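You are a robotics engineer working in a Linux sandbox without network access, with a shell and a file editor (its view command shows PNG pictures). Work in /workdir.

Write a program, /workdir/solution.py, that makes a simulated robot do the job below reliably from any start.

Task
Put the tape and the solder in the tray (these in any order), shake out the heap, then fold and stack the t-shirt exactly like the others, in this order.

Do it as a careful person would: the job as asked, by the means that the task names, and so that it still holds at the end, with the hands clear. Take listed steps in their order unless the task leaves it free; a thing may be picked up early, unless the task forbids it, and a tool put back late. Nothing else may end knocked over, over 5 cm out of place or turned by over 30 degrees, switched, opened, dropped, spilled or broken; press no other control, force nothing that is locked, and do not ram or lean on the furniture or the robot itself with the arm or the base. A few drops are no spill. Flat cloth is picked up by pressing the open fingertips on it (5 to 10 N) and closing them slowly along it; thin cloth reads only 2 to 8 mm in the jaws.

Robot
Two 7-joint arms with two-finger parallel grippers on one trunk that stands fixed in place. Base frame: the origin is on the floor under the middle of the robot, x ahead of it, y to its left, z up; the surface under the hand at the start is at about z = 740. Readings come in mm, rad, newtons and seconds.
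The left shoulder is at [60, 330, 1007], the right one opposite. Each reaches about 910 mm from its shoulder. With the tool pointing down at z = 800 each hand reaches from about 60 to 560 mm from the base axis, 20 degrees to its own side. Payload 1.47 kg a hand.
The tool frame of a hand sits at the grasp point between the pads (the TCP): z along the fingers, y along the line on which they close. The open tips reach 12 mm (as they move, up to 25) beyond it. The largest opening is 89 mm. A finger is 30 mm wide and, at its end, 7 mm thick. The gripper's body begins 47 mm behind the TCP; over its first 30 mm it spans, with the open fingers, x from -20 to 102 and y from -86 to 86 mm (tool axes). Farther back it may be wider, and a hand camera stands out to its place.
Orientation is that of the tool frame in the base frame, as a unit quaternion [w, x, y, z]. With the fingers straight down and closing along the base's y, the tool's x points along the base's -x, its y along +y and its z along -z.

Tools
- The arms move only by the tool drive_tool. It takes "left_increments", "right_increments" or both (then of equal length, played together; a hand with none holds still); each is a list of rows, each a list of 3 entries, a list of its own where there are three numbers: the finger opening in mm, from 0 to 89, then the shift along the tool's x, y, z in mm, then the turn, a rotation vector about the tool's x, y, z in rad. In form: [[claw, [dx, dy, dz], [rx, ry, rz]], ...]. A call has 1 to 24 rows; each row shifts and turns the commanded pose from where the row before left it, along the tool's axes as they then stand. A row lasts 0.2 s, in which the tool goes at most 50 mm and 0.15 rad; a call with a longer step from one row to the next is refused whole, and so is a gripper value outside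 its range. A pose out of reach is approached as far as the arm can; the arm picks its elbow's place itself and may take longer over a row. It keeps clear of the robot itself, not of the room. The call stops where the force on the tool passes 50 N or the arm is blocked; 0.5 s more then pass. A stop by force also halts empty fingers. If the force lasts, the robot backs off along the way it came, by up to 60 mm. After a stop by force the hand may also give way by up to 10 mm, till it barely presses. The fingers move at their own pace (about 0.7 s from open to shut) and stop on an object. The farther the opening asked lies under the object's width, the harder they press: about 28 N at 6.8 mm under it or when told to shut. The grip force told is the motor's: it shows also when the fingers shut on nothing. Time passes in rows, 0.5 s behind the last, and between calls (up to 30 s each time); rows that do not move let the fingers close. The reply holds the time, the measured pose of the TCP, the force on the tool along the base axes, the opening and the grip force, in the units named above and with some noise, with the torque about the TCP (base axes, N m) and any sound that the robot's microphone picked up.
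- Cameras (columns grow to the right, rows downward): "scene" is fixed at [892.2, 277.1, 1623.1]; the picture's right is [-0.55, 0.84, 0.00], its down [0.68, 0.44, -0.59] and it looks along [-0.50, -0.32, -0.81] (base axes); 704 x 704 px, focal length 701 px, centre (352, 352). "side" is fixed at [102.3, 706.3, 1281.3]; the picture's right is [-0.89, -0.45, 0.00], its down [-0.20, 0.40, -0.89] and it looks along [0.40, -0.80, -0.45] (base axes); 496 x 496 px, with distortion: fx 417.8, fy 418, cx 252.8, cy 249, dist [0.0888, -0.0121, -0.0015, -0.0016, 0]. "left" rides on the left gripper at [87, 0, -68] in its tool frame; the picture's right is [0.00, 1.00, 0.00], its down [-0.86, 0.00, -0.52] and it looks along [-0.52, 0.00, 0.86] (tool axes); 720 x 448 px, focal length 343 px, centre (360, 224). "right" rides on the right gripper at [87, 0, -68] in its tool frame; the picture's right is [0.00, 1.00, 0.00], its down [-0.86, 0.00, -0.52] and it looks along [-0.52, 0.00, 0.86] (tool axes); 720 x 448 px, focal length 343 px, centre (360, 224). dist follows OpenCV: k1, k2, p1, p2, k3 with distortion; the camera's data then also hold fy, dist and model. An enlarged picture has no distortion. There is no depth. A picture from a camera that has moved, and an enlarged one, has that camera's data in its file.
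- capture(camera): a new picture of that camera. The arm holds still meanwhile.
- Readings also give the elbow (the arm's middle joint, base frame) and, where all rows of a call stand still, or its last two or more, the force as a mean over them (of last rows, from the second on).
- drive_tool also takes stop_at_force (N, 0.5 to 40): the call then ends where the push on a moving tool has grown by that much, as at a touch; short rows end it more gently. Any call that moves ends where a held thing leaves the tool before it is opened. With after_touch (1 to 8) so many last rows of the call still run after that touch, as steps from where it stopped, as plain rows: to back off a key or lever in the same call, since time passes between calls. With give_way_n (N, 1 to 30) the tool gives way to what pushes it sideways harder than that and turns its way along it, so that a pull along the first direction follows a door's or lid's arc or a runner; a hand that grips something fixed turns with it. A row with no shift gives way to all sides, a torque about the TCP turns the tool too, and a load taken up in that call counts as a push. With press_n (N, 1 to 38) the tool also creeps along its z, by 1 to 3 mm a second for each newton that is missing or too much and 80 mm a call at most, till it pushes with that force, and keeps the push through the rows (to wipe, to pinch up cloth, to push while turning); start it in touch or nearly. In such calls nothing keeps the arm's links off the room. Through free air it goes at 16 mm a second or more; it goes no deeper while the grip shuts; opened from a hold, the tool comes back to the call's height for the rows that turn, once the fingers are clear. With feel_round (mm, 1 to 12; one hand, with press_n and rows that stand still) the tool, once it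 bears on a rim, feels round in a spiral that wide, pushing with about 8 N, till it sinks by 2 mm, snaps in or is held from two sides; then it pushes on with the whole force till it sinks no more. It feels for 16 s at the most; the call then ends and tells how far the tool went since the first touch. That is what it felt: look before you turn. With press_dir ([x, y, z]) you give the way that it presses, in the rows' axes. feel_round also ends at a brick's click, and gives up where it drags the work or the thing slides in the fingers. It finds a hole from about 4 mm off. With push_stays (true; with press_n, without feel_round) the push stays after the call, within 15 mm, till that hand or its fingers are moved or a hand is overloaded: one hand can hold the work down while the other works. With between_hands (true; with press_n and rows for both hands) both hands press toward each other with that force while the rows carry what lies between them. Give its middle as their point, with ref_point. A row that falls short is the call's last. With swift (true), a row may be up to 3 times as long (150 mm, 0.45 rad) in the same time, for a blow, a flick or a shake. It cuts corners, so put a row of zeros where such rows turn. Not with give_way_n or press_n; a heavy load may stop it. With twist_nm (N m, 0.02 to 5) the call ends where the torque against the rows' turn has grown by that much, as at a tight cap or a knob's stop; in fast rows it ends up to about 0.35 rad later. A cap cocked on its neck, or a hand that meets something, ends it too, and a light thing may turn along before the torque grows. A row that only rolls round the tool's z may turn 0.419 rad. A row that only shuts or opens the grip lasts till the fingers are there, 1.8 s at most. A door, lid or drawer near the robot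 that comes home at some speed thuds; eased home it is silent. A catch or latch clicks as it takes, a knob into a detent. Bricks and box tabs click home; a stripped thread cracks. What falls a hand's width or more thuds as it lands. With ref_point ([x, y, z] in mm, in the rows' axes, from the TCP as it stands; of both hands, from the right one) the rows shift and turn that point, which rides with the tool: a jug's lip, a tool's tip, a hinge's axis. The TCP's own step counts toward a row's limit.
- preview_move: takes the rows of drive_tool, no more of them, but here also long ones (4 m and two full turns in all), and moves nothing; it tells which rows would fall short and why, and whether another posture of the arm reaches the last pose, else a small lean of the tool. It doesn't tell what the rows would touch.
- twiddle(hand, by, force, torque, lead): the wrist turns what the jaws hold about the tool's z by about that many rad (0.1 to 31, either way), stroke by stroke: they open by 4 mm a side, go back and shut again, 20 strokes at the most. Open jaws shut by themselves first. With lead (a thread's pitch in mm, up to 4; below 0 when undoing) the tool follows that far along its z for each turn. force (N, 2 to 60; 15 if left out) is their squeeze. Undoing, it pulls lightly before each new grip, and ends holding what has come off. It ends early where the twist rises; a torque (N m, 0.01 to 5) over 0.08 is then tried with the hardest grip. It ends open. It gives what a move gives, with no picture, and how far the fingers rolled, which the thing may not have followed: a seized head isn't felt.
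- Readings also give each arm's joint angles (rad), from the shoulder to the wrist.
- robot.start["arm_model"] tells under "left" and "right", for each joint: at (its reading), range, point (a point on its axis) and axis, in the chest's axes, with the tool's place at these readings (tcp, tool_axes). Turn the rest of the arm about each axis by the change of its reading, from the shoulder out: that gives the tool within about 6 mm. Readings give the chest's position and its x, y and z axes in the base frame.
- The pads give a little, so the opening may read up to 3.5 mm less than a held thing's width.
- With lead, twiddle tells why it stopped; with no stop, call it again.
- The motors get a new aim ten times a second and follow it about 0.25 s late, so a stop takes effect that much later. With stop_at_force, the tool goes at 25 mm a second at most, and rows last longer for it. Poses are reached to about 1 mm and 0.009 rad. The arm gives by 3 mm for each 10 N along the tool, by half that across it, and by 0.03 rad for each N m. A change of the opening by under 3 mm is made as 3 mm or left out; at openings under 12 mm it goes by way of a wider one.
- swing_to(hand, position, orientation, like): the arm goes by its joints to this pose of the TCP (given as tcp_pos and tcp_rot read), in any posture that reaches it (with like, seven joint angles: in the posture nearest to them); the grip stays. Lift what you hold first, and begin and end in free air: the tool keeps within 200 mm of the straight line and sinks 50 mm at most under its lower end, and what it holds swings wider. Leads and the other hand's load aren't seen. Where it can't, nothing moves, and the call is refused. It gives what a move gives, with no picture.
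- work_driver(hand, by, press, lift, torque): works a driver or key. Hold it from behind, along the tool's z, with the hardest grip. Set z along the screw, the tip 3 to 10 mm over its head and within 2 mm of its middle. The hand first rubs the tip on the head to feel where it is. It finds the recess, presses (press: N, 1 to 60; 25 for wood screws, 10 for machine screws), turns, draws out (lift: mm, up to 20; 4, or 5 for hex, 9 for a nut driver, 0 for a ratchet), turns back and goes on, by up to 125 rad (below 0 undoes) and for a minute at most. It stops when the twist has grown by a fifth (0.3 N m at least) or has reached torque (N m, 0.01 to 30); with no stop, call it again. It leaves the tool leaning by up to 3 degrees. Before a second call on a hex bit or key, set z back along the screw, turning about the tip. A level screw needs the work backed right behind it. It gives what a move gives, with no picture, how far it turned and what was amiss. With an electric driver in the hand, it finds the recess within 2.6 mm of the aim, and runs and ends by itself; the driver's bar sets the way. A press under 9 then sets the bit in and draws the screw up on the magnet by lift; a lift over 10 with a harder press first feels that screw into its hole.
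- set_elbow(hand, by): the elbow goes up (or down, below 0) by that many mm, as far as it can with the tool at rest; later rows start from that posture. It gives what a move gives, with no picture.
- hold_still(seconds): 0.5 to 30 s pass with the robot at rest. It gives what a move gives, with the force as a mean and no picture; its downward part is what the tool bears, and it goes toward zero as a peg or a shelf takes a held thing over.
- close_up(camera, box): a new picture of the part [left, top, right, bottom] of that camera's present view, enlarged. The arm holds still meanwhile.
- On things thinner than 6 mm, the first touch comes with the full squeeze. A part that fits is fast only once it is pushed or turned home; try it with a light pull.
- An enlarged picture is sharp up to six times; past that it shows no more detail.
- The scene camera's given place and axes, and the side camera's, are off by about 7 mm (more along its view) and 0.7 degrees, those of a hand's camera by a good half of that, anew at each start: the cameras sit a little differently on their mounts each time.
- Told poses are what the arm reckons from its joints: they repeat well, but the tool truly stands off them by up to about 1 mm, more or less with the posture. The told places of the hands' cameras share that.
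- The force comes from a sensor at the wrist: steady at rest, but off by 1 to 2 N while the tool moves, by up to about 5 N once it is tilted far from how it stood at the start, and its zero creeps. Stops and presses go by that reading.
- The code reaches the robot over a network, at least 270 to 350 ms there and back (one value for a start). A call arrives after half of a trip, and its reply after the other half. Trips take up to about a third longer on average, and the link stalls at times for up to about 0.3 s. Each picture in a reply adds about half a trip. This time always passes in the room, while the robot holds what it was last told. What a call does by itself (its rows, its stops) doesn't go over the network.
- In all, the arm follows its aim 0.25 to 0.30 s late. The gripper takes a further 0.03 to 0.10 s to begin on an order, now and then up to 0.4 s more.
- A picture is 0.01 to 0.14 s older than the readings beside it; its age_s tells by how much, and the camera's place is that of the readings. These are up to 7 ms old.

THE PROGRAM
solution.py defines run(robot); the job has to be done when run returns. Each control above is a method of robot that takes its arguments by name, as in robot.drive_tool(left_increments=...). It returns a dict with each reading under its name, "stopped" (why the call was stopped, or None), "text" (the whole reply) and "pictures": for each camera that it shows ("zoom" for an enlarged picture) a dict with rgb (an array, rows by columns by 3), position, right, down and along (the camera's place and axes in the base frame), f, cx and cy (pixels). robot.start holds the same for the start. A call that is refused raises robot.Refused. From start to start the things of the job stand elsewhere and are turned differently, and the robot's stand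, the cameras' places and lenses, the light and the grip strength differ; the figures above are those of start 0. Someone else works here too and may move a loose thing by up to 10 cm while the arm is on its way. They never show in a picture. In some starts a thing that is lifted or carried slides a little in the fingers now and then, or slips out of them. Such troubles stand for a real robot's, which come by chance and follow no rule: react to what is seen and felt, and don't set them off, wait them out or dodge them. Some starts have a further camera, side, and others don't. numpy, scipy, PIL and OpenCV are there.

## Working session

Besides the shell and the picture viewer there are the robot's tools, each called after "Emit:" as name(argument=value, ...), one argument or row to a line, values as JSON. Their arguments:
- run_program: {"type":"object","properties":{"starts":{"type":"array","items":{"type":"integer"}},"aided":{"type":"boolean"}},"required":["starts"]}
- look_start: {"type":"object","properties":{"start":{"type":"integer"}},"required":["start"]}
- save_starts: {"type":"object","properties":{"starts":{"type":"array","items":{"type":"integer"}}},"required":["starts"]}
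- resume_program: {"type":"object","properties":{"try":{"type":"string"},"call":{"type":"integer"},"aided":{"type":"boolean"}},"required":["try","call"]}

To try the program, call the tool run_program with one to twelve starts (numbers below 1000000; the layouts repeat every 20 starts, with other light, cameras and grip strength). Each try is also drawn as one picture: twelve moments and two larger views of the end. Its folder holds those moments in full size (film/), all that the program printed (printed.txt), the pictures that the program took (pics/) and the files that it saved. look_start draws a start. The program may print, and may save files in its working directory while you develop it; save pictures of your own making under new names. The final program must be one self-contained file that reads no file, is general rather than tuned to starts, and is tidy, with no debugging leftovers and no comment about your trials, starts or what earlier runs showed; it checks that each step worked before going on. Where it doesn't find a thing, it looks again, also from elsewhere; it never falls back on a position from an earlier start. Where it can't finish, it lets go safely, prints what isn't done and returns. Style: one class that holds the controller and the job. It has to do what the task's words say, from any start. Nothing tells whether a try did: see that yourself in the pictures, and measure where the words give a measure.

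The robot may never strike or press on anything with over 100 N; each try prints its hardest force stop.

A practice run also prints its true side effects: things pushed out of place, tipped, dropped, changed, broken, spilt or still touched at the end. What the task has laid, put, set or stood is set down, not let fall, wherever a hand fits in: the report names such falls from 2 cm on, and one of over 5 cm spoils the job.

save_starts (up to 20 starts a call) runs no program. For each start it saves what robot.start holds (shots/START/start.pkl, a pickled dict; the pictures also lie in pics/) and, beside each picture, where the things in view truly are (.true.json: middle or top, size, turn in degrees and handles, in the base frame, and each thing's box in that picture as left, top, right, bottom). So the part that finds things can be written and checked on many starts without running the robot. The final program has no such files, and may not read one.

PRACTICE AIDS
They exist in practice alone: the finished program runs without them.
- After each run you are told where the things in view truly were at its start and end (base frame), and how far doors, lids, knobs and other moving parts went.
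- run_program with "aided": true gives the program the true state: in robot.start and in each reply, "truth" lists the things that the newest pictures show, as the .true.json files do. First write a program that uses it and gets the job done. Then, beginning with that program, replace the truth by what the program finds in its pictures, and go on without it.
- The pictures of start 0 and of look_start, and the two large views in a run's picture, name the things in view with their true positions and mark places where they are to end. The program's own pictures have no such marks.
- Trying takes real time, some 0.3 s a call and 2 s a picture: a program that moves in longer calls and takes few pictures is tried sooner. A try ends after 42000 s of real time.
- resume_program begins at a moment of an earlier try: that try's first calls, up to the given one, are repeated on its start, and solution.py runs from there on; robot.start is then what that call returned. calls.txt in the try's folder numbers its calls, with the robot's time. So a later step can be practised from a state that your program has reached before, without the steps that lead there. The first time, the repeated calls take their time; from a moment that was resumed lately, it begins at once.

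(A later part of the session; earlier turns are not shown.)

```bash
cd /workdir; wc -l dev/job.py; sed -n 1,520p dev/job.py
```

```text
1046 dev/job.py
"""Stow the tape and the solder, shake out the t-shirt, fold it and stack it on its pile."""
from contextlib import contextmanager

import cv2
import numpy as np
from scipy import ndimage, optimize
from scipy.spatial.transform import Rotation

HANDS = ("left", "right")
SIDE = {"left": 1, "right": -1}
SHOULDER = {"left": np.array([60.0, 330.0, 1007.0]), "right": np.array([60.0, -330.0, 1007.0])}
TABLE = 740.0
NEAR_EDGE = 280.0

# Pictures are resampled onto a plan of the table, indexed [x, y].
CELL = 2.0
ORIGIN = np.array([200.0, -940.0])
PLAN = np.stack(np.meshgrid(np.arange(ORIGIN[0], 1080, CELL), np.arange(ORIGIN[1], 400, CELL), indexing="ij"), -1)

# Diameter and height of the small things, and their place in the tray: along it to the left, and across it.
SMALL = {"tape": (54.0, 19.0, (25, 0)), "solder": (40.0, 25.0, (-29, -14))}
MIDLINE = -20.0
HEM = 905.0
PILE_TOP = 779.0
TRAY_HEIGHT = 26.0
TRAY_HALFWAY = (np.array([735.0, 315.0]), 84.0)
TRAY_PARKED = (np.array([935.0, 322.0]), 85.0)

# One half of the t-shirt's pattern: across from its middle, up from its hem.
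PATTERN = {"hem": (240, 0), "armpit": (240, 392), "underarm": (285, 405), "cuff": (352, 495),
           "shoulder": (208, 603), "neck": (76, 672), "nape": (35, 652)}
FOLDED = (372.0, 286.0)
# Folds are round and take up cloth: these mirror lines, across from the middle and up from the hem, give that size.
CREASES = (130.5, 304.0)
# The least opening at which shut fingers hold cloth, and the farthest from its shoulder that a hand can pinch.
THINNEST = 0.6
REACH = 858.0


class Trouble(Exception):
    """A step did not go as planned."""


def unit(degrees):
    return np.array([np.cos(np.radians(degrees)), np.sin(np.radians(degrees))])


def heading(vector):
    return np.degrees(np.arctan2(vector[1], vector[0]))


def wrap(angle, period=360):
    return (angle + period / 2) % period - period / 2


def norm(vector):
    return np.linalg.norm(vector, axis=-1)


def at(xy, z):
    return np.array([xy[0], xy[1], z], float)


def turned(points, degrees):
    c, s = unit(degrees)
    return np.asarray(points, float) @ np.array([[c, s], [-s, c]])


def tool(azimuth, tilt=0.0):
    """Tool axes with the camera on the side of the azimuth, the fingers leaning that way from straight down."""
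    return Rotation.from_euler("ZY", [azimuth, -tilt], degrees=True).as_matrix() @ np.diag([1.0, -1.0, -1.0])


def tip_length(opening):
    """How far the fingertips reach beyond the TCP."""
    return 25.6 - 0.00265 * (opening - 19) ** 2


class Job:
    def __init__(self, robot):
        self.robot = robot
        self.now = robot.start
        self.claw = {hand: 89.0 for hand in HANDS}
        self.wood = {}
        self.pile = None
        self.pile_home = None
        self.tray = None
        self.tray_home = None

    # ---------------------------------------------------------------- moving

    def pos(self, hand):
        return np.array(self.now[hand + "_tcp_pos"], float)

    def axes(self, hand):
        w, x, y, z = self.now[hand + "_tcp_rot"]
        return Rotation.from_quat([x, y, z, w]).as_matrix()

    def width(self, hand):
        return self.now[hand + "_width"]

    def call(self, control, **arguments):
        try:
            reply = getattr(self.robot, control)(**arguments)
        except self.robot.Refused as refusal:
            raise Trouble(f"{control} was refused: {refusal}")
        if "clock" in reply and "left_tcp_pos" in reply:
            self.now = reply
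        return reply

    @staticmethod
    @contextmanager
    def trying(what):
        """Report trouble in a step, and go on after it."""
        try:
            yield
        except Trouble as trouble:
            print(f"{what}: {trouble}")

    @staticmethod
    def stretch(hand, point, axes):
        """Distance from the shoulder to the wrist that a pose needs."""
        arm = np.asarray(point) - 247 * axes[:, 2] - SHOULDER[hand]
        along = arm @ axes[:, 2]
        return np.hypot(along, norm(arm - along * axes[:, 2]) - 76)

    @staticmethod
    def bearing(hand, point):
        return heading(np.asarray(point)[:2] - SHOULDER[hand][:2])

    def easy(self, hand, point, least=0, azimuth=None):
        """The most upright orientation in which the hand reaches a point with ease, rolled to an azimuth if given."""
        bearing = self.bearing(hand, point)
        roll = Rotation.from_euler("z", 0 if azimuth is None else bearing - azimuth, degrees=True).as_matrix()
        options = [tool(bearing, tilt) @ roll for tilt in sorted(range(least or -40, 120, 2), key=abs)]
        return min(options, key=lambda axes: max(abs(self.stretch(hand, point, axes) - 425), 185))

    def go(self, *legs, step=48.0, **options):
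        """Drive through legs of {hand: (position, axes, opening)}; None keeps what is, a leg may set its own step."""
        hands = [hand for hand in HANDS if any(hand in leg for leg in legs)]
        last = {hand: (self.pos(hand), self.axes(hand), self.claw[hand]) for hand in hands}
        way = []
        for leg in legs:
            goal = {hand: tuple(old if new is None else new for old, new in zip(last[hand], leg.get(hand, [None] * 3)))
                    for hand in hands}
            shift = {hand: np.asarray(goal[hand][0], float) - last[hand][0] for hand in hands}
            turn = {hand: Rotation.from_matrix(last[hand][1].T @ goal[hand][1]).as_rotvec() for hand in hands}
            most = 0.42 if options.get("swift") else 0.14
            count = int(np.ceil(max([1] + [max(norm(shift[hand]) / leg.get("step", step), norm(turn[hand]) / most)
                                           for hand in hands])))
            for part in np.arange(1, count + 1) / count:
                way.append({hand: (last[hand][0] + shift[hand] * part,
                                   last[hand][1] @ Rotation.from_rotvec(turn[hand] * part).as_matrix(), goal[hand][2])
                            for hand in hands})
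            last = {hand: (np.asarray(goal[hand][0], float),) + goal[hand][1:] for hand in hands}
        for first in range(0, len(way), 24):
            if not self.drive(way[first:first + 24], options):
                return False
        return True

    def drive(self, way, options):
        """Play up to 24 poses in one call; False if it ended at the touch that was asked for."""
        limits = (149.0, 0.44) if options.get("swift") else (49.9, 0.149)
        rows = {}
        for hand in way[0]:
            point, axes = self.pos(hand), self.axes(hand)
            rows[hand + "_increments"] = []
            for pose in way:
                steps = [axes.T @ (pose[hand][0] - point), Rotation.from_matrix(axes.T @ pose[hand][1]).as_rotvec()]
                shift, turn = (move * min(1, limit / (norm(move) + 1e-9)) for move, limit in zip(steps, limits))
                point, axes = point + axes @ shift, axes @ Rotation.from_rotvec(turn).as_matrix()
                rows[hand + "_increments"].append([float(pose[hand][2]), shift.tolist(), turn.tolist()])
        reply = self.call("drive_tool", **rows, **options)
        stopped = reply["stopped"]
        if not stopped:
            self.claw.update({hand: pose[2] for hand, pose in way[-1].items()})
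            for hand, pose in way[-1].items():
                if norm(self.pos(hand) - pose[0]) > 25:
                    raise Trouble(f"the {hand} hand fell short")
            return True
        if "stop_at_force" in options and "left the tool" not in stopped:
            return False
        raise Trouble(stopped)

    def move(self, hand, point=None, axes=None, opening=None, **options):
        return self.go({hand: (point, axes, opening)}, **options)

    def swing(self, hand, point, azimuth, tilt):
        """Go by the joints to a pose in free air, ending with the elbow up and no joint wound up."""
        x, y, z, w = Rotation.from_matrix(tool(azimuth, tilt)).as_quat()
        like = [-SIDE[hand] * np.radians(self.bearing(hand, point)), 0.0, 0.0, 1.8, 0.0, 1.3, 0.0]
        self.call("swing_to", hand=hand, position=[float(v) for v in point], orientation=[w, x, y, z], like=like)

    def drag(self, start, end, top, opening, force):
        """Press the right hand's fingertips on a top and draw the thing along; start and end are (point, heading)."""
        z = top + tip_length(opening)
        self.move("right", at(start[0], z + 16), tool(start[1]), opening)
        if self.move("right", at(start[0], z - 14), step=8, stop_at_force=4):
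            raise Trouble("the fingers touched nothing")
        z = self.pos("right")[2] - 2
        self.go(*({"right": (at(point, z), tool(angle), None)} for point, angle in (start, end)), step=25, press_n=force)
        self.move("right", self.pos("right") + [0, 0, 60], opening=opening + 7)

    # ---------------------------------------------------------------- seeing

    def picture(self, camera):
        return self.sorted_colours(self.call("capture", camera=camera)["pictures"][camera], camera)

    def sorted_colours(self, picture, camera):
        """Add to a picture which pixels show what, judging their colour against that of the table."""
        light = np.log(cv2.GaussianBlur(picture["rgb"].astype(np.float32), (0, 0), 0.8) + 6)
        colour = np.stack([light[..., 0] - light[..., 1], light[..., 2] - light[..., 1], light[..., 1]], -1)
        wood = (colour[..., 0] > 0.02) & (colour[..., 0] < 0.48) & (colour[..., 1] < -0.2) & (colour[..., 2] > 4)
        if wood.mean() > 0.1 or camera not in self.wood:
            self.wood[camera] = np.median(colour[wood], 0)
        red, blue, bright = np.moveaxis(colour - self.wood[camera], -1, 0)
        return dict(picture, seen=np.ones_like(wood),
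                    cloth=(red > 0.27) & (blue > 0.13),
                    table=(abs(red) < 0.27) & (abs(blue) < 0.16) & (bright > -1.3),
                    tape=(red < -0.3) & (blue > 0.65) & (bright > -1.3),
                    tray=(red < -0.5) & (blue < 0.3),
                    solder=(abs(red + 0.17) < 0.14) & (blue > 0.15) & (blue < 0.6) & (bright > -0.9),
                    letters=(red < 0.2) & (blue > 0.16) & (bright > -0.25))

    @staticmethod
    def plan(picture, layer, z):
        """One layer of a picture, laid onto the plan at the height z."""
        ray = np.dstack([PLAN, np.full(PLAN.shape[:2], z)]) - np.array(picture["position"])
        depth = np.maximum(ray @ np.array(picture["along"]), 1e-3)
        column, row = (np.clip(picture["f"] * (ray @ np.array(picture[axis])) / depth + picture[centre] - 0.5, -9, 9999)
                       for axis, centre in (("right", "cx"), ("down", "cy")))
        return cv2.remap(picture[layer].astype(np.float32), column.astype(np.float32), row.astype(np.float32),
                         cv2.INTER_LINEAR)

    @staticmethod
    def blobs(mask, most):
        """The connected parts of a mask, the largest first."""
        _, labels, stats, _ = cv2.connectedComponentsWithStats(mask.astype(np.uint8))
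        return [labels == label for label in 1 + np.argsort(-stats[1:, cv2.CC_STAT_AREA])[:most]]

    @staticmethod
    def outline(mask):
        contour = max(cv2.findContours(mask.astype(np.uint8), cv2.RETR_EXTERNAL, cv2.CHAIN_APPROX_NONE)[0], key=len)
        return ORIGIN + contour[:, 0, ::-1] * CELL

    def spot_small(self, picture, name):
        """Where the tape or the solder stands in a picture, or None."""
        diameter, height, _ = SMALL[name]
        z = TABLE + height * (0.6 if name == "tape" else 1)
        ground = self.plan(picture, "table", z) + self.plan(picture, "tray", z)
        for blob in self.blobs(self.plan(picture, name, z) > 0.5, 12):
            if not 0.25 < blob.sum() * CELL ** 2 / diameter ** 2 < 1.6:
                continue
            if name == "tape":
                centre, radius = cv2.minEnclosingCircle(self.outline(blob).astype(np.float32))
            else:
                depth = ndimage.distance_transform_edt(ndimage.binary_fill_holes(blob)) * CELL
                centre, radius = PLAN[depth > depth.max() - 2].mean(0), depth.max()
            around = abs(norm(PLAN - centre) - diameter / 2 - 12) < 5
            if 0.7 < 2 * radius / diameter < 1.4 and ground[around].mean() > 0.5 and centre[0] > NEAR_EDGE:
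                return np.array(centre)
        return None

    def spot_tray(self, picture):
        """The tray's middle and the heading of its long side (to the left) in a picture, or None."""
        for blob in self.blobs(self.plan(picture, "tray", TABLE + TRAY_HEIGHT - 2) > 0.5, 1):
            centre, size, angle = cv2.minAreaRect(self.outline(blob).astype(np.float32))
            whole = self.plan(picture, "seen", TABLE + TRAY_HEIGHT - 2)[ndimage.binary_dilation(blob)].all()
            if whole and 108 < min(size) and max(size) < 160:
                return np.array(centre), 90 + wrap(angle, 90)
        return None

    def search(self, hand, spot, what, places):
        """Look from the present pose, then from the given places, until the spotter finds its thing."""
        for place in [None] + list(places):
            if place is not None:
                self.go({hand: (at(self.pos(hand), max(self.pos(hand)[2], 980)), None, None)},
                        {hand: (place, tool(self.bearing(hand, place), 25), 89)})
            found = spot(self.picture(hand))
            if found is not None:
                return found
        raise Trouble(f"the {what} was not found")

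    # ---------------------------------------------------------------- tape, solder and tray

    def stow(self):
        """Bring the tape and the solder into the tray, until both are seen in their places there."""
        places = ([400, -200, 1120], [420, -450, 1100], [420, 0, 1100], [680, -250, 1100], [330, -250, 1100])
        self.tray = self.search("right", self.spot_tray, "tray", places)
        for patience in range(16, 0, -1):
            expected, along = self.tray
            self.move("right", at(expected + unit(along) * 10, 950), tool(along), 89)
            tray, along = self.tray = self.search("right", self.spot_tray, "tray", places)
            if norm(tray - expected) > 35:
                continue
            for name, (diameter, height, offset) in SMALL.items():
                thing = self.search("right", lambda picture: self.spot_small(picture, name), name, places)
                lies = turned(thing - tray, -along)
                inside = np.all(abs(lies) < np.array([70, 65]) - diameter / 2)
                if not inside or (norm(lies - offset) > 14 and patience > 6):
                    break
            else:
                return
            with self.trying(name):
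                thing, goal = self.hover(name, thing, along), tray + turned(offset, along)
                if inside:
                    self.drag((thing, along), (goal, along), TABLE + 4 + height, diameter - 20, 5)
                else:
                    self.carry(name, thing, goal, along)
            self.move("right", at(self.pos("right"), 950), opening=min(89, self.width("right") + 10))
        raise Trouble("the tape and the solder are not both in the tray")

    def hover(self, name, thing, along):
        """Come down over the tape or the solder, following it if it has been moved; gives its place."""
        for _ in range(4):
            self.go({"right": (at(thing - unit(along) * 45, 950), tool(along), 89)}, {"right": (at(thing, 830), None, None)})
            seen = self.spot_small(self.picture("right"), name)
            if seen is None:
                raise Trouble("it is no longer there")
            thing, moved = seen, norm(seen - thing)
            if moved < 15:
                break
        return thing

    def carry(self, name, thing, goal, along):
        """Pick the tape or the solder up and set it down at its goal, or beside the tray if that place is taken."""
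        diameter, height, _ = SMALL[name]
        low = TABLE + tip_length(diameter) + 3
        self.move("right", at(thing, TABLE + height + 28), opening=diameter + 24)
        if not self.move("right", at(thing, low), step=10, stop_at_force=6):
            raise Trouble("the fingers met something")
        self.move("right", opening=14)
        if self.width("right") < 20:
            raise Trouble("the grip is empty")
        over = low + TRAY_HEIGHT + 21
        for place in (goal, goal - unit(along) * 130):
            self.go({"right": (at(self.pos("right"), over), None, None)}, {"right": (at(place, over), None, None)})
            self.move("right", at(place, low), step=10, stop_at_force=3)
            if self.pos("right")[2] < low + 19:
                break
        self.move("right", opening=diameter + 9)

    def find_tray(self, around):
        """Find the tray with the left hand's camera, which ends up right above it."""
        places = ([750, 290, 1080], [420, 120, 1080], [480, -100, 1080])
        with self.trying("tray"):
            self.go({"left": (at(self.pos("left"), 1060), None, None)}, {"left": ([560, 230, 1060], None, None)})
        self.swing("left", [560, 230, 1060], 0, 25)
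        for _ in range(3):
            point = at(np.minimum(around - unit(self.bearing("left", around)) * 60, [880, 295]), 960)
            self.move("left", point, self.easy("left", point, 30), 89)
            centre, along = self.search("left", self.spot_tray, "tray", places)
            around, moved = centre, norm(centre - around)
            if moved < 45:
                break
        self.tray = (centre, along)
        return self.tray

    def slide_tray(self, goal, goal_along):
        """Slide the tray by its right wall, with a new grip halfway, until it is seen at the goal."""
        halfway = TRAY_HALFWAY[0][0]
        for corner in (31, 31, 25, 35, 25, 35, 20, 31):
            tray, along = self.find_tray(self.tray[0])
            if norm(tray - goal) < 15 and abs(along - goal_along) < 10:
                return
            end, end_along = TRAY_HALFWAY if (tray[0] - halfway) * np.sign(halfway - goal[0]) > 40 else (goal, goal_along)
            tilt = 40 if max(tray[0], end[0]) > 800 else 0

            def hold(middle, angle, lift=0):
                return at(middle + turned([-63, corner], angle), TABLE + 35 + lift), tool(angle - 90, tilt)

            with self.trying("tray"):
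                self.go({"left": hold(tray, along, 70) + (28,)}, {"left": hold(tray, along, 30) + (28,)})
                if not self.move("left", *hold(tray, along), step=10, stop_at_force=6):
                    raise Trouble("the fingers met something")
                self.move("left", opening=0)
                if self.width("left") < 1:
                    raise Trouble("the grip is empty")
                self.move("left", *hold(end, end_along), step=30)
                self.tray = (end, end_along)
            with self.trying("tray"):
                self.go({"left": (None, None, 20)}, {"left": (self.pos("left") - self.axes("left")[:, 2] * 90, None, None)})
        raise Trouble("the tray could not be moved")

    # ---------------------------------------------------------------- the shape of the shirt

    def shirt_mask(self, pictures):
        """The loose shirt on the plan, and how much of its print shows (mm2)."""
        votes = np.zeros(PLAN.shape[:2])
        letters = np.zeros(PLAN.shape[:2], bool)
        for picture in pictures:
            eye = np.array(picture["position"])
            weight = 1 / (1 + (norm(PLAN - eye[:2]) / (eye[2] - TABLE)) ** 2) ** 3
            cloth, table, tray, white = (self.plan(picture, layer, TABLE + 4)
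                                         for layer in ("cloth", "table", "tray", "letters"))
            if self.pile is not None:
                shadow = self.pile_shadow(eye)
                cloth, white, table = cloth * ~shadow, white * ~shadow, table + 0.01 * shadow
            votes += weight * (cloth - table - tray)
            letters |= white > 0.5
        unknown = (abs(votes) < 1e-5) & (PLAN[..., 0] > NEAR_EDGE) & (PLAN[..., 1] < 375)
        gap, nearest = ndimage.distance_transform_edt(unknown, return_indices=True)
        mask = ndimage.binary_opening((votes[tuple(nearest)] > 0) & (gap * CELL < 25), iterations=2)
        for blob in self.blobs(ndimage.binary_closing(mask, iterations=2), 1):
            blob = ndimage.binary_fill_holes(blob)
            return blob, (letters & ndimage.binary_erosion(blob, iterations=5)).sum() * CELL ** 2
        raise Trouble("the shirt was not found")

    def pile_shadow(self, eye):
        """The part of the plan that the pile covers, seen from a camera."""
        centre, angle, size = self.pile
        corners = centre + turned(np.array([[1, 1], [1, -1], [-1, -1], [-1, 1]]) * (size / 2 + 12), angle)
        corners = np.vstack([corners, eye[:2] + (corners - eye[:2]) * (eye[2] - TABLE) / (eye[2] - TABLE - 45)])
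        hull = cv2.convexHull(np.round((corners - ORIGIN) / CELL)[:, ::-1].astype(np.int32))
        return cv2.fillConvexPoly(np.zeros(PLAN.shape[:2], np.uint8), hull, 1) > 0

    @staticmethod
    def placed(points, shape):
        """Where points of the pattern lie for a shape: x, y, heading, and a crease's heading and distance."""
        points = np.asarray(points, float) - [0, 350]
        beyond = np.maximum(points @ unit(shape[3]) - shape[4], 0)
        return turned(points - 2 * beyond[..., None] * unit(shape[3]), shape[2]) + shape[:2]

    @staticmethod
    def on_shirt(points, shape):
        """How far points lie across from the middle and up from the hem of a flat shape."""
        return np.moveaxis(turned(points - shape[:2], -shape[2]) + [0, 350], -1, 0)

    def layers(self, shape, corner, cell, size):
        """How many plies (0 to 2) of a shape lie over each cell of a raster."""
        half = np.array(list(PATTERN.values()), float)
        ring = np.vstack([half, half[::-1] * [-1, 1], half[:1]])
        beyond = (ring - [0, 350]) @ unit(shape[3]) - shape[4]
        plies = np.zeros(size, np.uint8)
        for side in (beyond, -beyond):
            part = []
            for k in range(len(ring) - 1):
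                if side[k] > 0:
                    part.append(ring[k])
                if side[k] * side[k + 1] < 0:
                    part.append(ring[k] + (ring[k + 1] - ring[k]) * side[k] / (side[k] - side[k + 1]))
            if part:
                pixels = np.round((self.placed(part, shape) - corner)[:, ::-1] / cell * 16).astype(np.int32)
                plies += cv2.fillPoly(np.zeros(size, np.uint8), [pixels], 1, shift=4)
        return plies

    def fit_shape(self, mask):
        """The pattern, creased once at the most, that best matches a mask, and how well (0 to 1)."""
        coarse = mask[::3, ::3]
        cell = 3 * CELL
        seen = (PLAN[::3, ::3, 0] > NEAR_EDGE) | coarse

        def rings(image):
            centre = np.array(ndimage.center_of_mass(image))
            polar = cv2.warpPolar(image.astype(np.float32), (28, 72), tuple(centre[::-1]), 560 / cell,
                                  cv2.INTER_LINEAR + cv2.WARP_FILL_OUTLIERS)
            return centre * cell, polar * np.sqrt(np.arange(28) + 0.5)

        def misfit(shape):
            model = (self.layers(shape, ORIGIN, cell, coarse.shape) > 0) & seen
            return 1 - (model & coarse).sum() / (model | coarse).sum()

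        middle, target = rings(coarse)
        guesses = []
        for crease in [(0, 600)] + [(angle, far) for angle in np.arange(0.1, 360, 10) for far in range(10, 330, 28)]:
            centre, polar = rings(self.layers(np.array([0, 0, 0, *crease]), np.full(2, -600), cell, (200, 200)) > 0)
            match = np.fft.irfft((np.fft.rfft(polar, axis=0) * np.fft.rfft(target, axis=0).conj()).sum(1))
            angle = 5 * np.argmax(match)
            place = ORIGIN + middle - turned(centre - 600, angle)
            guesses.append(((polar ** 2).sum() - 2 * match.max(), np.array([*place, angle, *crease])))
        flat = guesses[0][1]
        guesses = [flat] + [shape for _, shape in sorted(guesses, key=lambda guess: guess[0])[:12]]
        fits = [optimize.minimize(misfit, shape, method="Nelder-Mead", options={
            "initial_simplex": shape + np.vstack([np.zeros(5), np.diag([15, 15, 4, 6, 20])]), "maxfev": 220})
            for shape in guesses]
        best = min(fits[1:], key=lambda fit: fit.fun)
        best = fits[0] if fits[0].fun < best.fun + 0.015 else best
        return best.x, 1 - best.fun

    def tip_near(self, mask, point, outward, radius=70):
        """The corner of a mask near a point that juts out most in a direction."""
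        edge = self.outline(mask)
        edge = edge[norm(edge - point) < max(radius, norm(edge - point).min() + 20)]
        return edge[np.argmax(edge @ unit(outward))]

    def tips(self, mask):
        """All the corners that jut out of a mask."""
        edge = self.outline(mask)
        disc = cv2.getStructuringElement(cv2.MORPH_ELLIPSE, (45, 45))
        fill = cv2.filter2D(mask.astype(np.float32), -1, disc / disc.sum(), borderType=cv2.BORDER_CONSTANT)
        fill = fill[tuple(((edge - ORIGIN) / CELL).astype(int).T)]
        return edge[(fill == ndimage.minimum_filter1d(fill, 51, mode="wrap")) & (fill < max(0.42, fill.min() + 0.05))]

    @staticmethod
    def inside(mask, tip, inset):
        """The point that lies some way into the cloth from a corner, and the heading of that way."""
        cloth = PLAN[mask]
        into = heading(cloth[norm(cloth - tip) < 45].mean(0) - tip)
        return tip + unit(into) * inset, into

    def sleeve_ends(self, mask, shape):
        """The tips of those sleeves of a shape that lie out in the open, with no other cloth over or under them."""
        flat = self.layers(np.array([0, 0, 0, 0, 900]), np.full(2, -420), 14, (60, 60))
        pattern = np.argwhere(flat) * 14 + [-420, -70]
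        lying, tips, ends = self.placed(pattern, shape), self.tips(mask), []
        for side in (1, -1):
            cuff = np.array(PATTERN["cuff"]) * [side, 1]
            off = norm(tips - self.placed(cuff, shape))
            tip = tips[np.argmin(off)]
            if off.min() < 95 and np.all(norm(pattern[norm(lying - tip) < 22] - cuff) < 190):
                ends.append(tip)
        return ends

    def survey(self):
        """Raise both empty hands over the table and see how the shirt lies."""
        views = {"left": ([440, 150, 1290], -10, 38), "right": ([440, -210, 1290], 0, 38)}
        with self.trying("looking"):
            self.go({hand: (point, tool(*lean), 0) for hand, (point, *lean) in views.items()}, step=90, swift=True)
        for hand in HANDS:
            wound = np.any(abs(np.array(self.now[hand + "_joint angles"])[[0, 4, 5, 6]] - [0, 0, 1.3, 0]) > 1)
```

```bash
cd /workdir; ls runs/035_start17 runs/035_start17/pics; cat runs/035_start17/log.txt | tail -60; cat solution.py
```

```text
runs/035_start17:
calls.txt
film
film.png
log.txt
pics
printed.txt
solution.py

runs/035_start17/pics:
000_left.json
000_left.png
000_right.json
000_right.png
000_scene.json
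000_scene.png
000_side.json
000_side.png
004_right.json
004_right.png
006_right.json
006_right.png
007_right.json
007_right.png
010_right.json
010_right.png
022_right.json
022_right.png
023_right.json
023_right.png
024_right.json
024_right.png
027_right.json
027_right.png
029_right.json
029_right.png
038_right.json
038_right.png
039_right.json
039_right.png
041_right.json
041_right.png
043_right.json
043_right.png
046_right.json
046_right.png
048_right.json
048_right.png
052_right.json
052_right.png
054_right.json
054_right.png
055_right.json
055_right.png
057_right.json
057_right.png
060_right.json
060_right.png
062_right.json
062_right.png
066_right.json
066_right.png
067_right.json
067_right.png
068_right.json
068_right.png
071_right.json
071_right.png
074_right.json
074_right.png
076_right.json
076_right.png
080_right.json
080_right.png
081_right.json
081_right.png
083_right.json
083_right.png
085_right.json
085_right.png
088_right.json
088_right.png
090_right.json
090_right.png
094_right.json
094_right.png
095_right.json
095_right.png
096_right.json
096_right.png
099_right.json
099_right.png
101_right.json
101_right.png
104_right.json
104_right.png
107_right.json
107_right.png
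108_right.json
108_right.png
109_right.json
109_right.png
112_right.json
112_right.png
114_right.json
114_right.png
117_right.json
117_right.png
120_right.json
120_right.png
121_right.json
121_right.png
122_right.json
122_right.png
125_right.json
125_right.png
127_right.json
127_right.png
129_right.json
129_right.png
133_right.json
133_right.png
134_right.json
134_right.png
135_right.json
135_right.png
137_right.json
137_right.png
140_right.json
140_right.png
142_right.json
142_right.png
146_right.json
146_right.png
147_right.json
147_right.png
148_right.json
148_right.png
150_right.json
150_right.png
152_right.json
152_right.png
155_right.json
155_right.png
158_right.json
158_right.png
159_right.json
159_right.png
160_right.json
160_right.png
162_right.json
162_right.png
165_right.json
165_right.png
167_right.json
167_right.png
170_right.json
170_right.png
171_right.json
171_right.png
173_right.json
173_right.png
175_right.json
175_right.png
177_right.json
177_right.png
179_right.json
179_right.png
183_right.json
183_right.png
184_right.json
184_right.png
185_right.json
185_right.png
187_right.json
187_right.png
190_right.json
190_right.png
192_right.json
192_right.png
195_right.json
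195_right.png
196_right.json
196_right.png
197_right.json
197_right.png
200_right.json
200_right.png
202_right.json
202_right.png
204_right.json
204_right.png
207_right.json
207_right.png
208_right.json
208_right.png
209_right.json
209_right.png
212_right.json
212_right.png
214_right.json
214_right.png
216_right.json
216_right.png
128 run/stow 11 r160(+2) c226.0  r[463,155,950] w88.9 F[0,0,0] q[1.4,0.7,-0.9,1.3,0.6,1.4,-0.7] 
129 capture {'camera': 'right'} +1
130 capture {'camera': 'right'} +1
131 capture {'camera': 'right'} +1
132 stow/search 10 r163(+2) c230.9  r[400,-201,1119] w88.9 F[0,0,0] q[1.3,-1.0,-0.6,2.3,-0.7,1.3,0.6] 
133 capture {'camera': 'right'} +1
134 stow/search 7 r165(+1) c233.9  r[420,-451,1102] w88.9 F[0,0,0] q[0.9,-1.1,-0.7,2.3,-0.9,1.4,0.7] 
135 capture {'camera': 'right'} +1
136 stow/hover 15 r169(+3) c239.2  r[319,-328,830] w88.9 F[0,0,0] q[1.2,-1.4,-1.3,2.8,-1.2,1.5,-0.4] 
137 capture {'camera': 'right'} +1
## solder: it is no longer there
138 run/stow 3 r170(+1) c241.3  r[319,-328,950] w88.9 F[0,-1,0] q[1.3,-1.4,-0.9,2.6,-0.9,1.7,-0.4] 
139 run/stow 11 r173(+2) c245.2  r[463,155,948] w88.9 F[0,-1,0] q[1.1,0.6,-0.3,1.3,0.2,1.3,-0.5] 
140 capture {'camera': 'right'} +1
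141 capture {'camera': 'right'} +1
142 capture {'camera': 'right'} +1
143 stow/search 10 r177(+2) c250.8  r[400,-200,1119] w88.9 F[0,0,0] q[0.9,-0.8,-0.4,2.4,-0.4,1.1,0.3] 
144 capture {'camera': 'right'} +1
145 stow/search 7 r178(+1) c253.7  r[419,-451,1099] w88.9 F[0,0,0] q[0.5,-0.9,-0.6,2.4,-0.6,1.2,0.5] 
146 capture {'camera': 'right'} +1
147 stow/hover 15 r182(+3) c259.1  r[318,-332,830] w88.9 F[0,0,0] q[1.0,-1.0,-1.1,2.9,-1.0,1.1,-0.6] 
148 capture {'camera': 'right'} +1
## solder: it is no longer there
149 run/stow 3 r183(+1) c261.3  r[318,-332,950] w88.9 F[0,0,0] q[1.0,-1.1,-0.8,2.7,-0.7,1.5,-0.6] 
150 run/stow 11 r185(+2) c265.2  r[463,155,948] w88.9 F[0,0,0] q[1.4,0.7,-0.8,1.3,0.5,1.4,-0.7] 
151 capture {'camera': 'right'} +1
152 capture {'camera': 'right'} +1
153 capture {'camera': 'right'} +1
154 stow/search 10 r189(+2) c271.0  r[401,-200,1120] w88.9 F[0,0,0] q[1.3,-0.9,-0.5,2.3,-0.6,1.3,0.5] 
155 capture {'camera': 'right'} +1
156 stow/search 7 r191(+1) c273.9  r[420,-450,1100] w88.9 F[0,0,0] q[0.9,-1.0,-0.7,2.3,-0.9,1.4,0.7] 
157 capture {'camera': 'right'} +1
158 stow/hover 15 r194(+2) c278.6  r[319,-332,828] w88.9 F[0,0,0] q[1.2,-1.3,-1.2,2.8,-1.2,1.5,-0.4] 
159 capture {'camera': 'right'} +1
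## solder: it is no longer there
160 run/stow 3 r195(+1) c280.7  r[318,-333,950] w88.9 F[0,0,-1] q[1.2,-1.3,-0.9,2.6,-0.8,1.7,-0.4] 
161 run/stow 11 r198(+2) c285.2  r[463,154,951] w88.9 F[0,0,0] q[1.2,0.6,-0.4,1.3,0.2,1.3,-0.5] 
162 capture {'camera': 'right'} +1
163 capture {'camera': 'right'} +1
164 capture {'camera': 'right'} +1
165 stow/search 10 r202(+2) c291.3  r[400,-200,1119] w88.9 F[0,0,0] q[1.0,-0.8,-0.4,2.4,-0.4,1.1,0.4] 
166 capture {'camera': 'right'} +1
167 stow/search 7 r204(+1) c294.3  r[419,-451,1099] w88.9 F[1,0,0] q[0.6,-0.9,-0.6,2.4,-0.7,1.2,0.5] 
168 capture {'camera': 'right'} +1
169 stow/hover 15 r206(+2) c299.0  r[317,-332,830] w88.9 F[0,0,0] q[1.0,-1.0,-1.1,2.9,-1.0,1.1,-0.5] 
170 capture {'camera': 'right'} +1
## solder: it is no longer there
171 run/stow 3 r208(+1) c301.1  r[318,-332,949] w88.9 F[0,0,0] q[1.0,-1.1,-0.8,2.7,-0.7,1.5,-0.6] 
172 run/stow 11 r209(+2) c305.0  r[464,154,952] w88.9 F[0,0,0] q[1.4,0.7,-0.8,1.3,0.5,1.4,-0.7] 
173 capture {'camera': 'right'} +1
174 capture {'camera': 'right'} +1
175 capture {'camera': 'right'} +1
176 stow/search 10 r213(+2) c310.6  r[400,-200,1119] w88.9 F[0,0,0] q[1.3,-0.9,-0.6,2.3,-0.7,1.3,0.6] 
177 capture {'camera': 'right'} +1
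178 stow/search 7 r215(+1) c313.7  r[420,-451,1100] w88.9 F[0,0,0] q[0.9,-1.1,-0.7,2.3,-0.9,1.4,0.7] 
179 capture {'camera': 'right'} +1
180 stow/hover 15 r218(+2) c318.2  r[319,-331,829] w88.9 F[0,-1,0] q[1.2,-1.4,-1.3,2.8,-1.2,1.5,-0.4] 
181 capture {'camera': 'right'} +1
## solder: it is no longer there
182 run/stow 3 r219(+1) c320.3  r[317,-332,950] w88.9 F[0,0,-1] q[1.3,-1.4,-0.9,2.6,-0.8,1.7,-0.4] 
import sys; sys.path.insert(0,'/workdir/dev')
from devjob import *
def run(robot):
    j=Dev(robot); j.swing("left", [480, 300, 1080], 0, 25); j.swing("right", [450, -200, 1100], 20, 25); j.stow(); j.find_pile(); j.tray_home=j.find_tray(j.tray[0]); j.slide_tray(*TRAY_PARKED); j.survey(); j.slide_tray(*j.tray_home)
```

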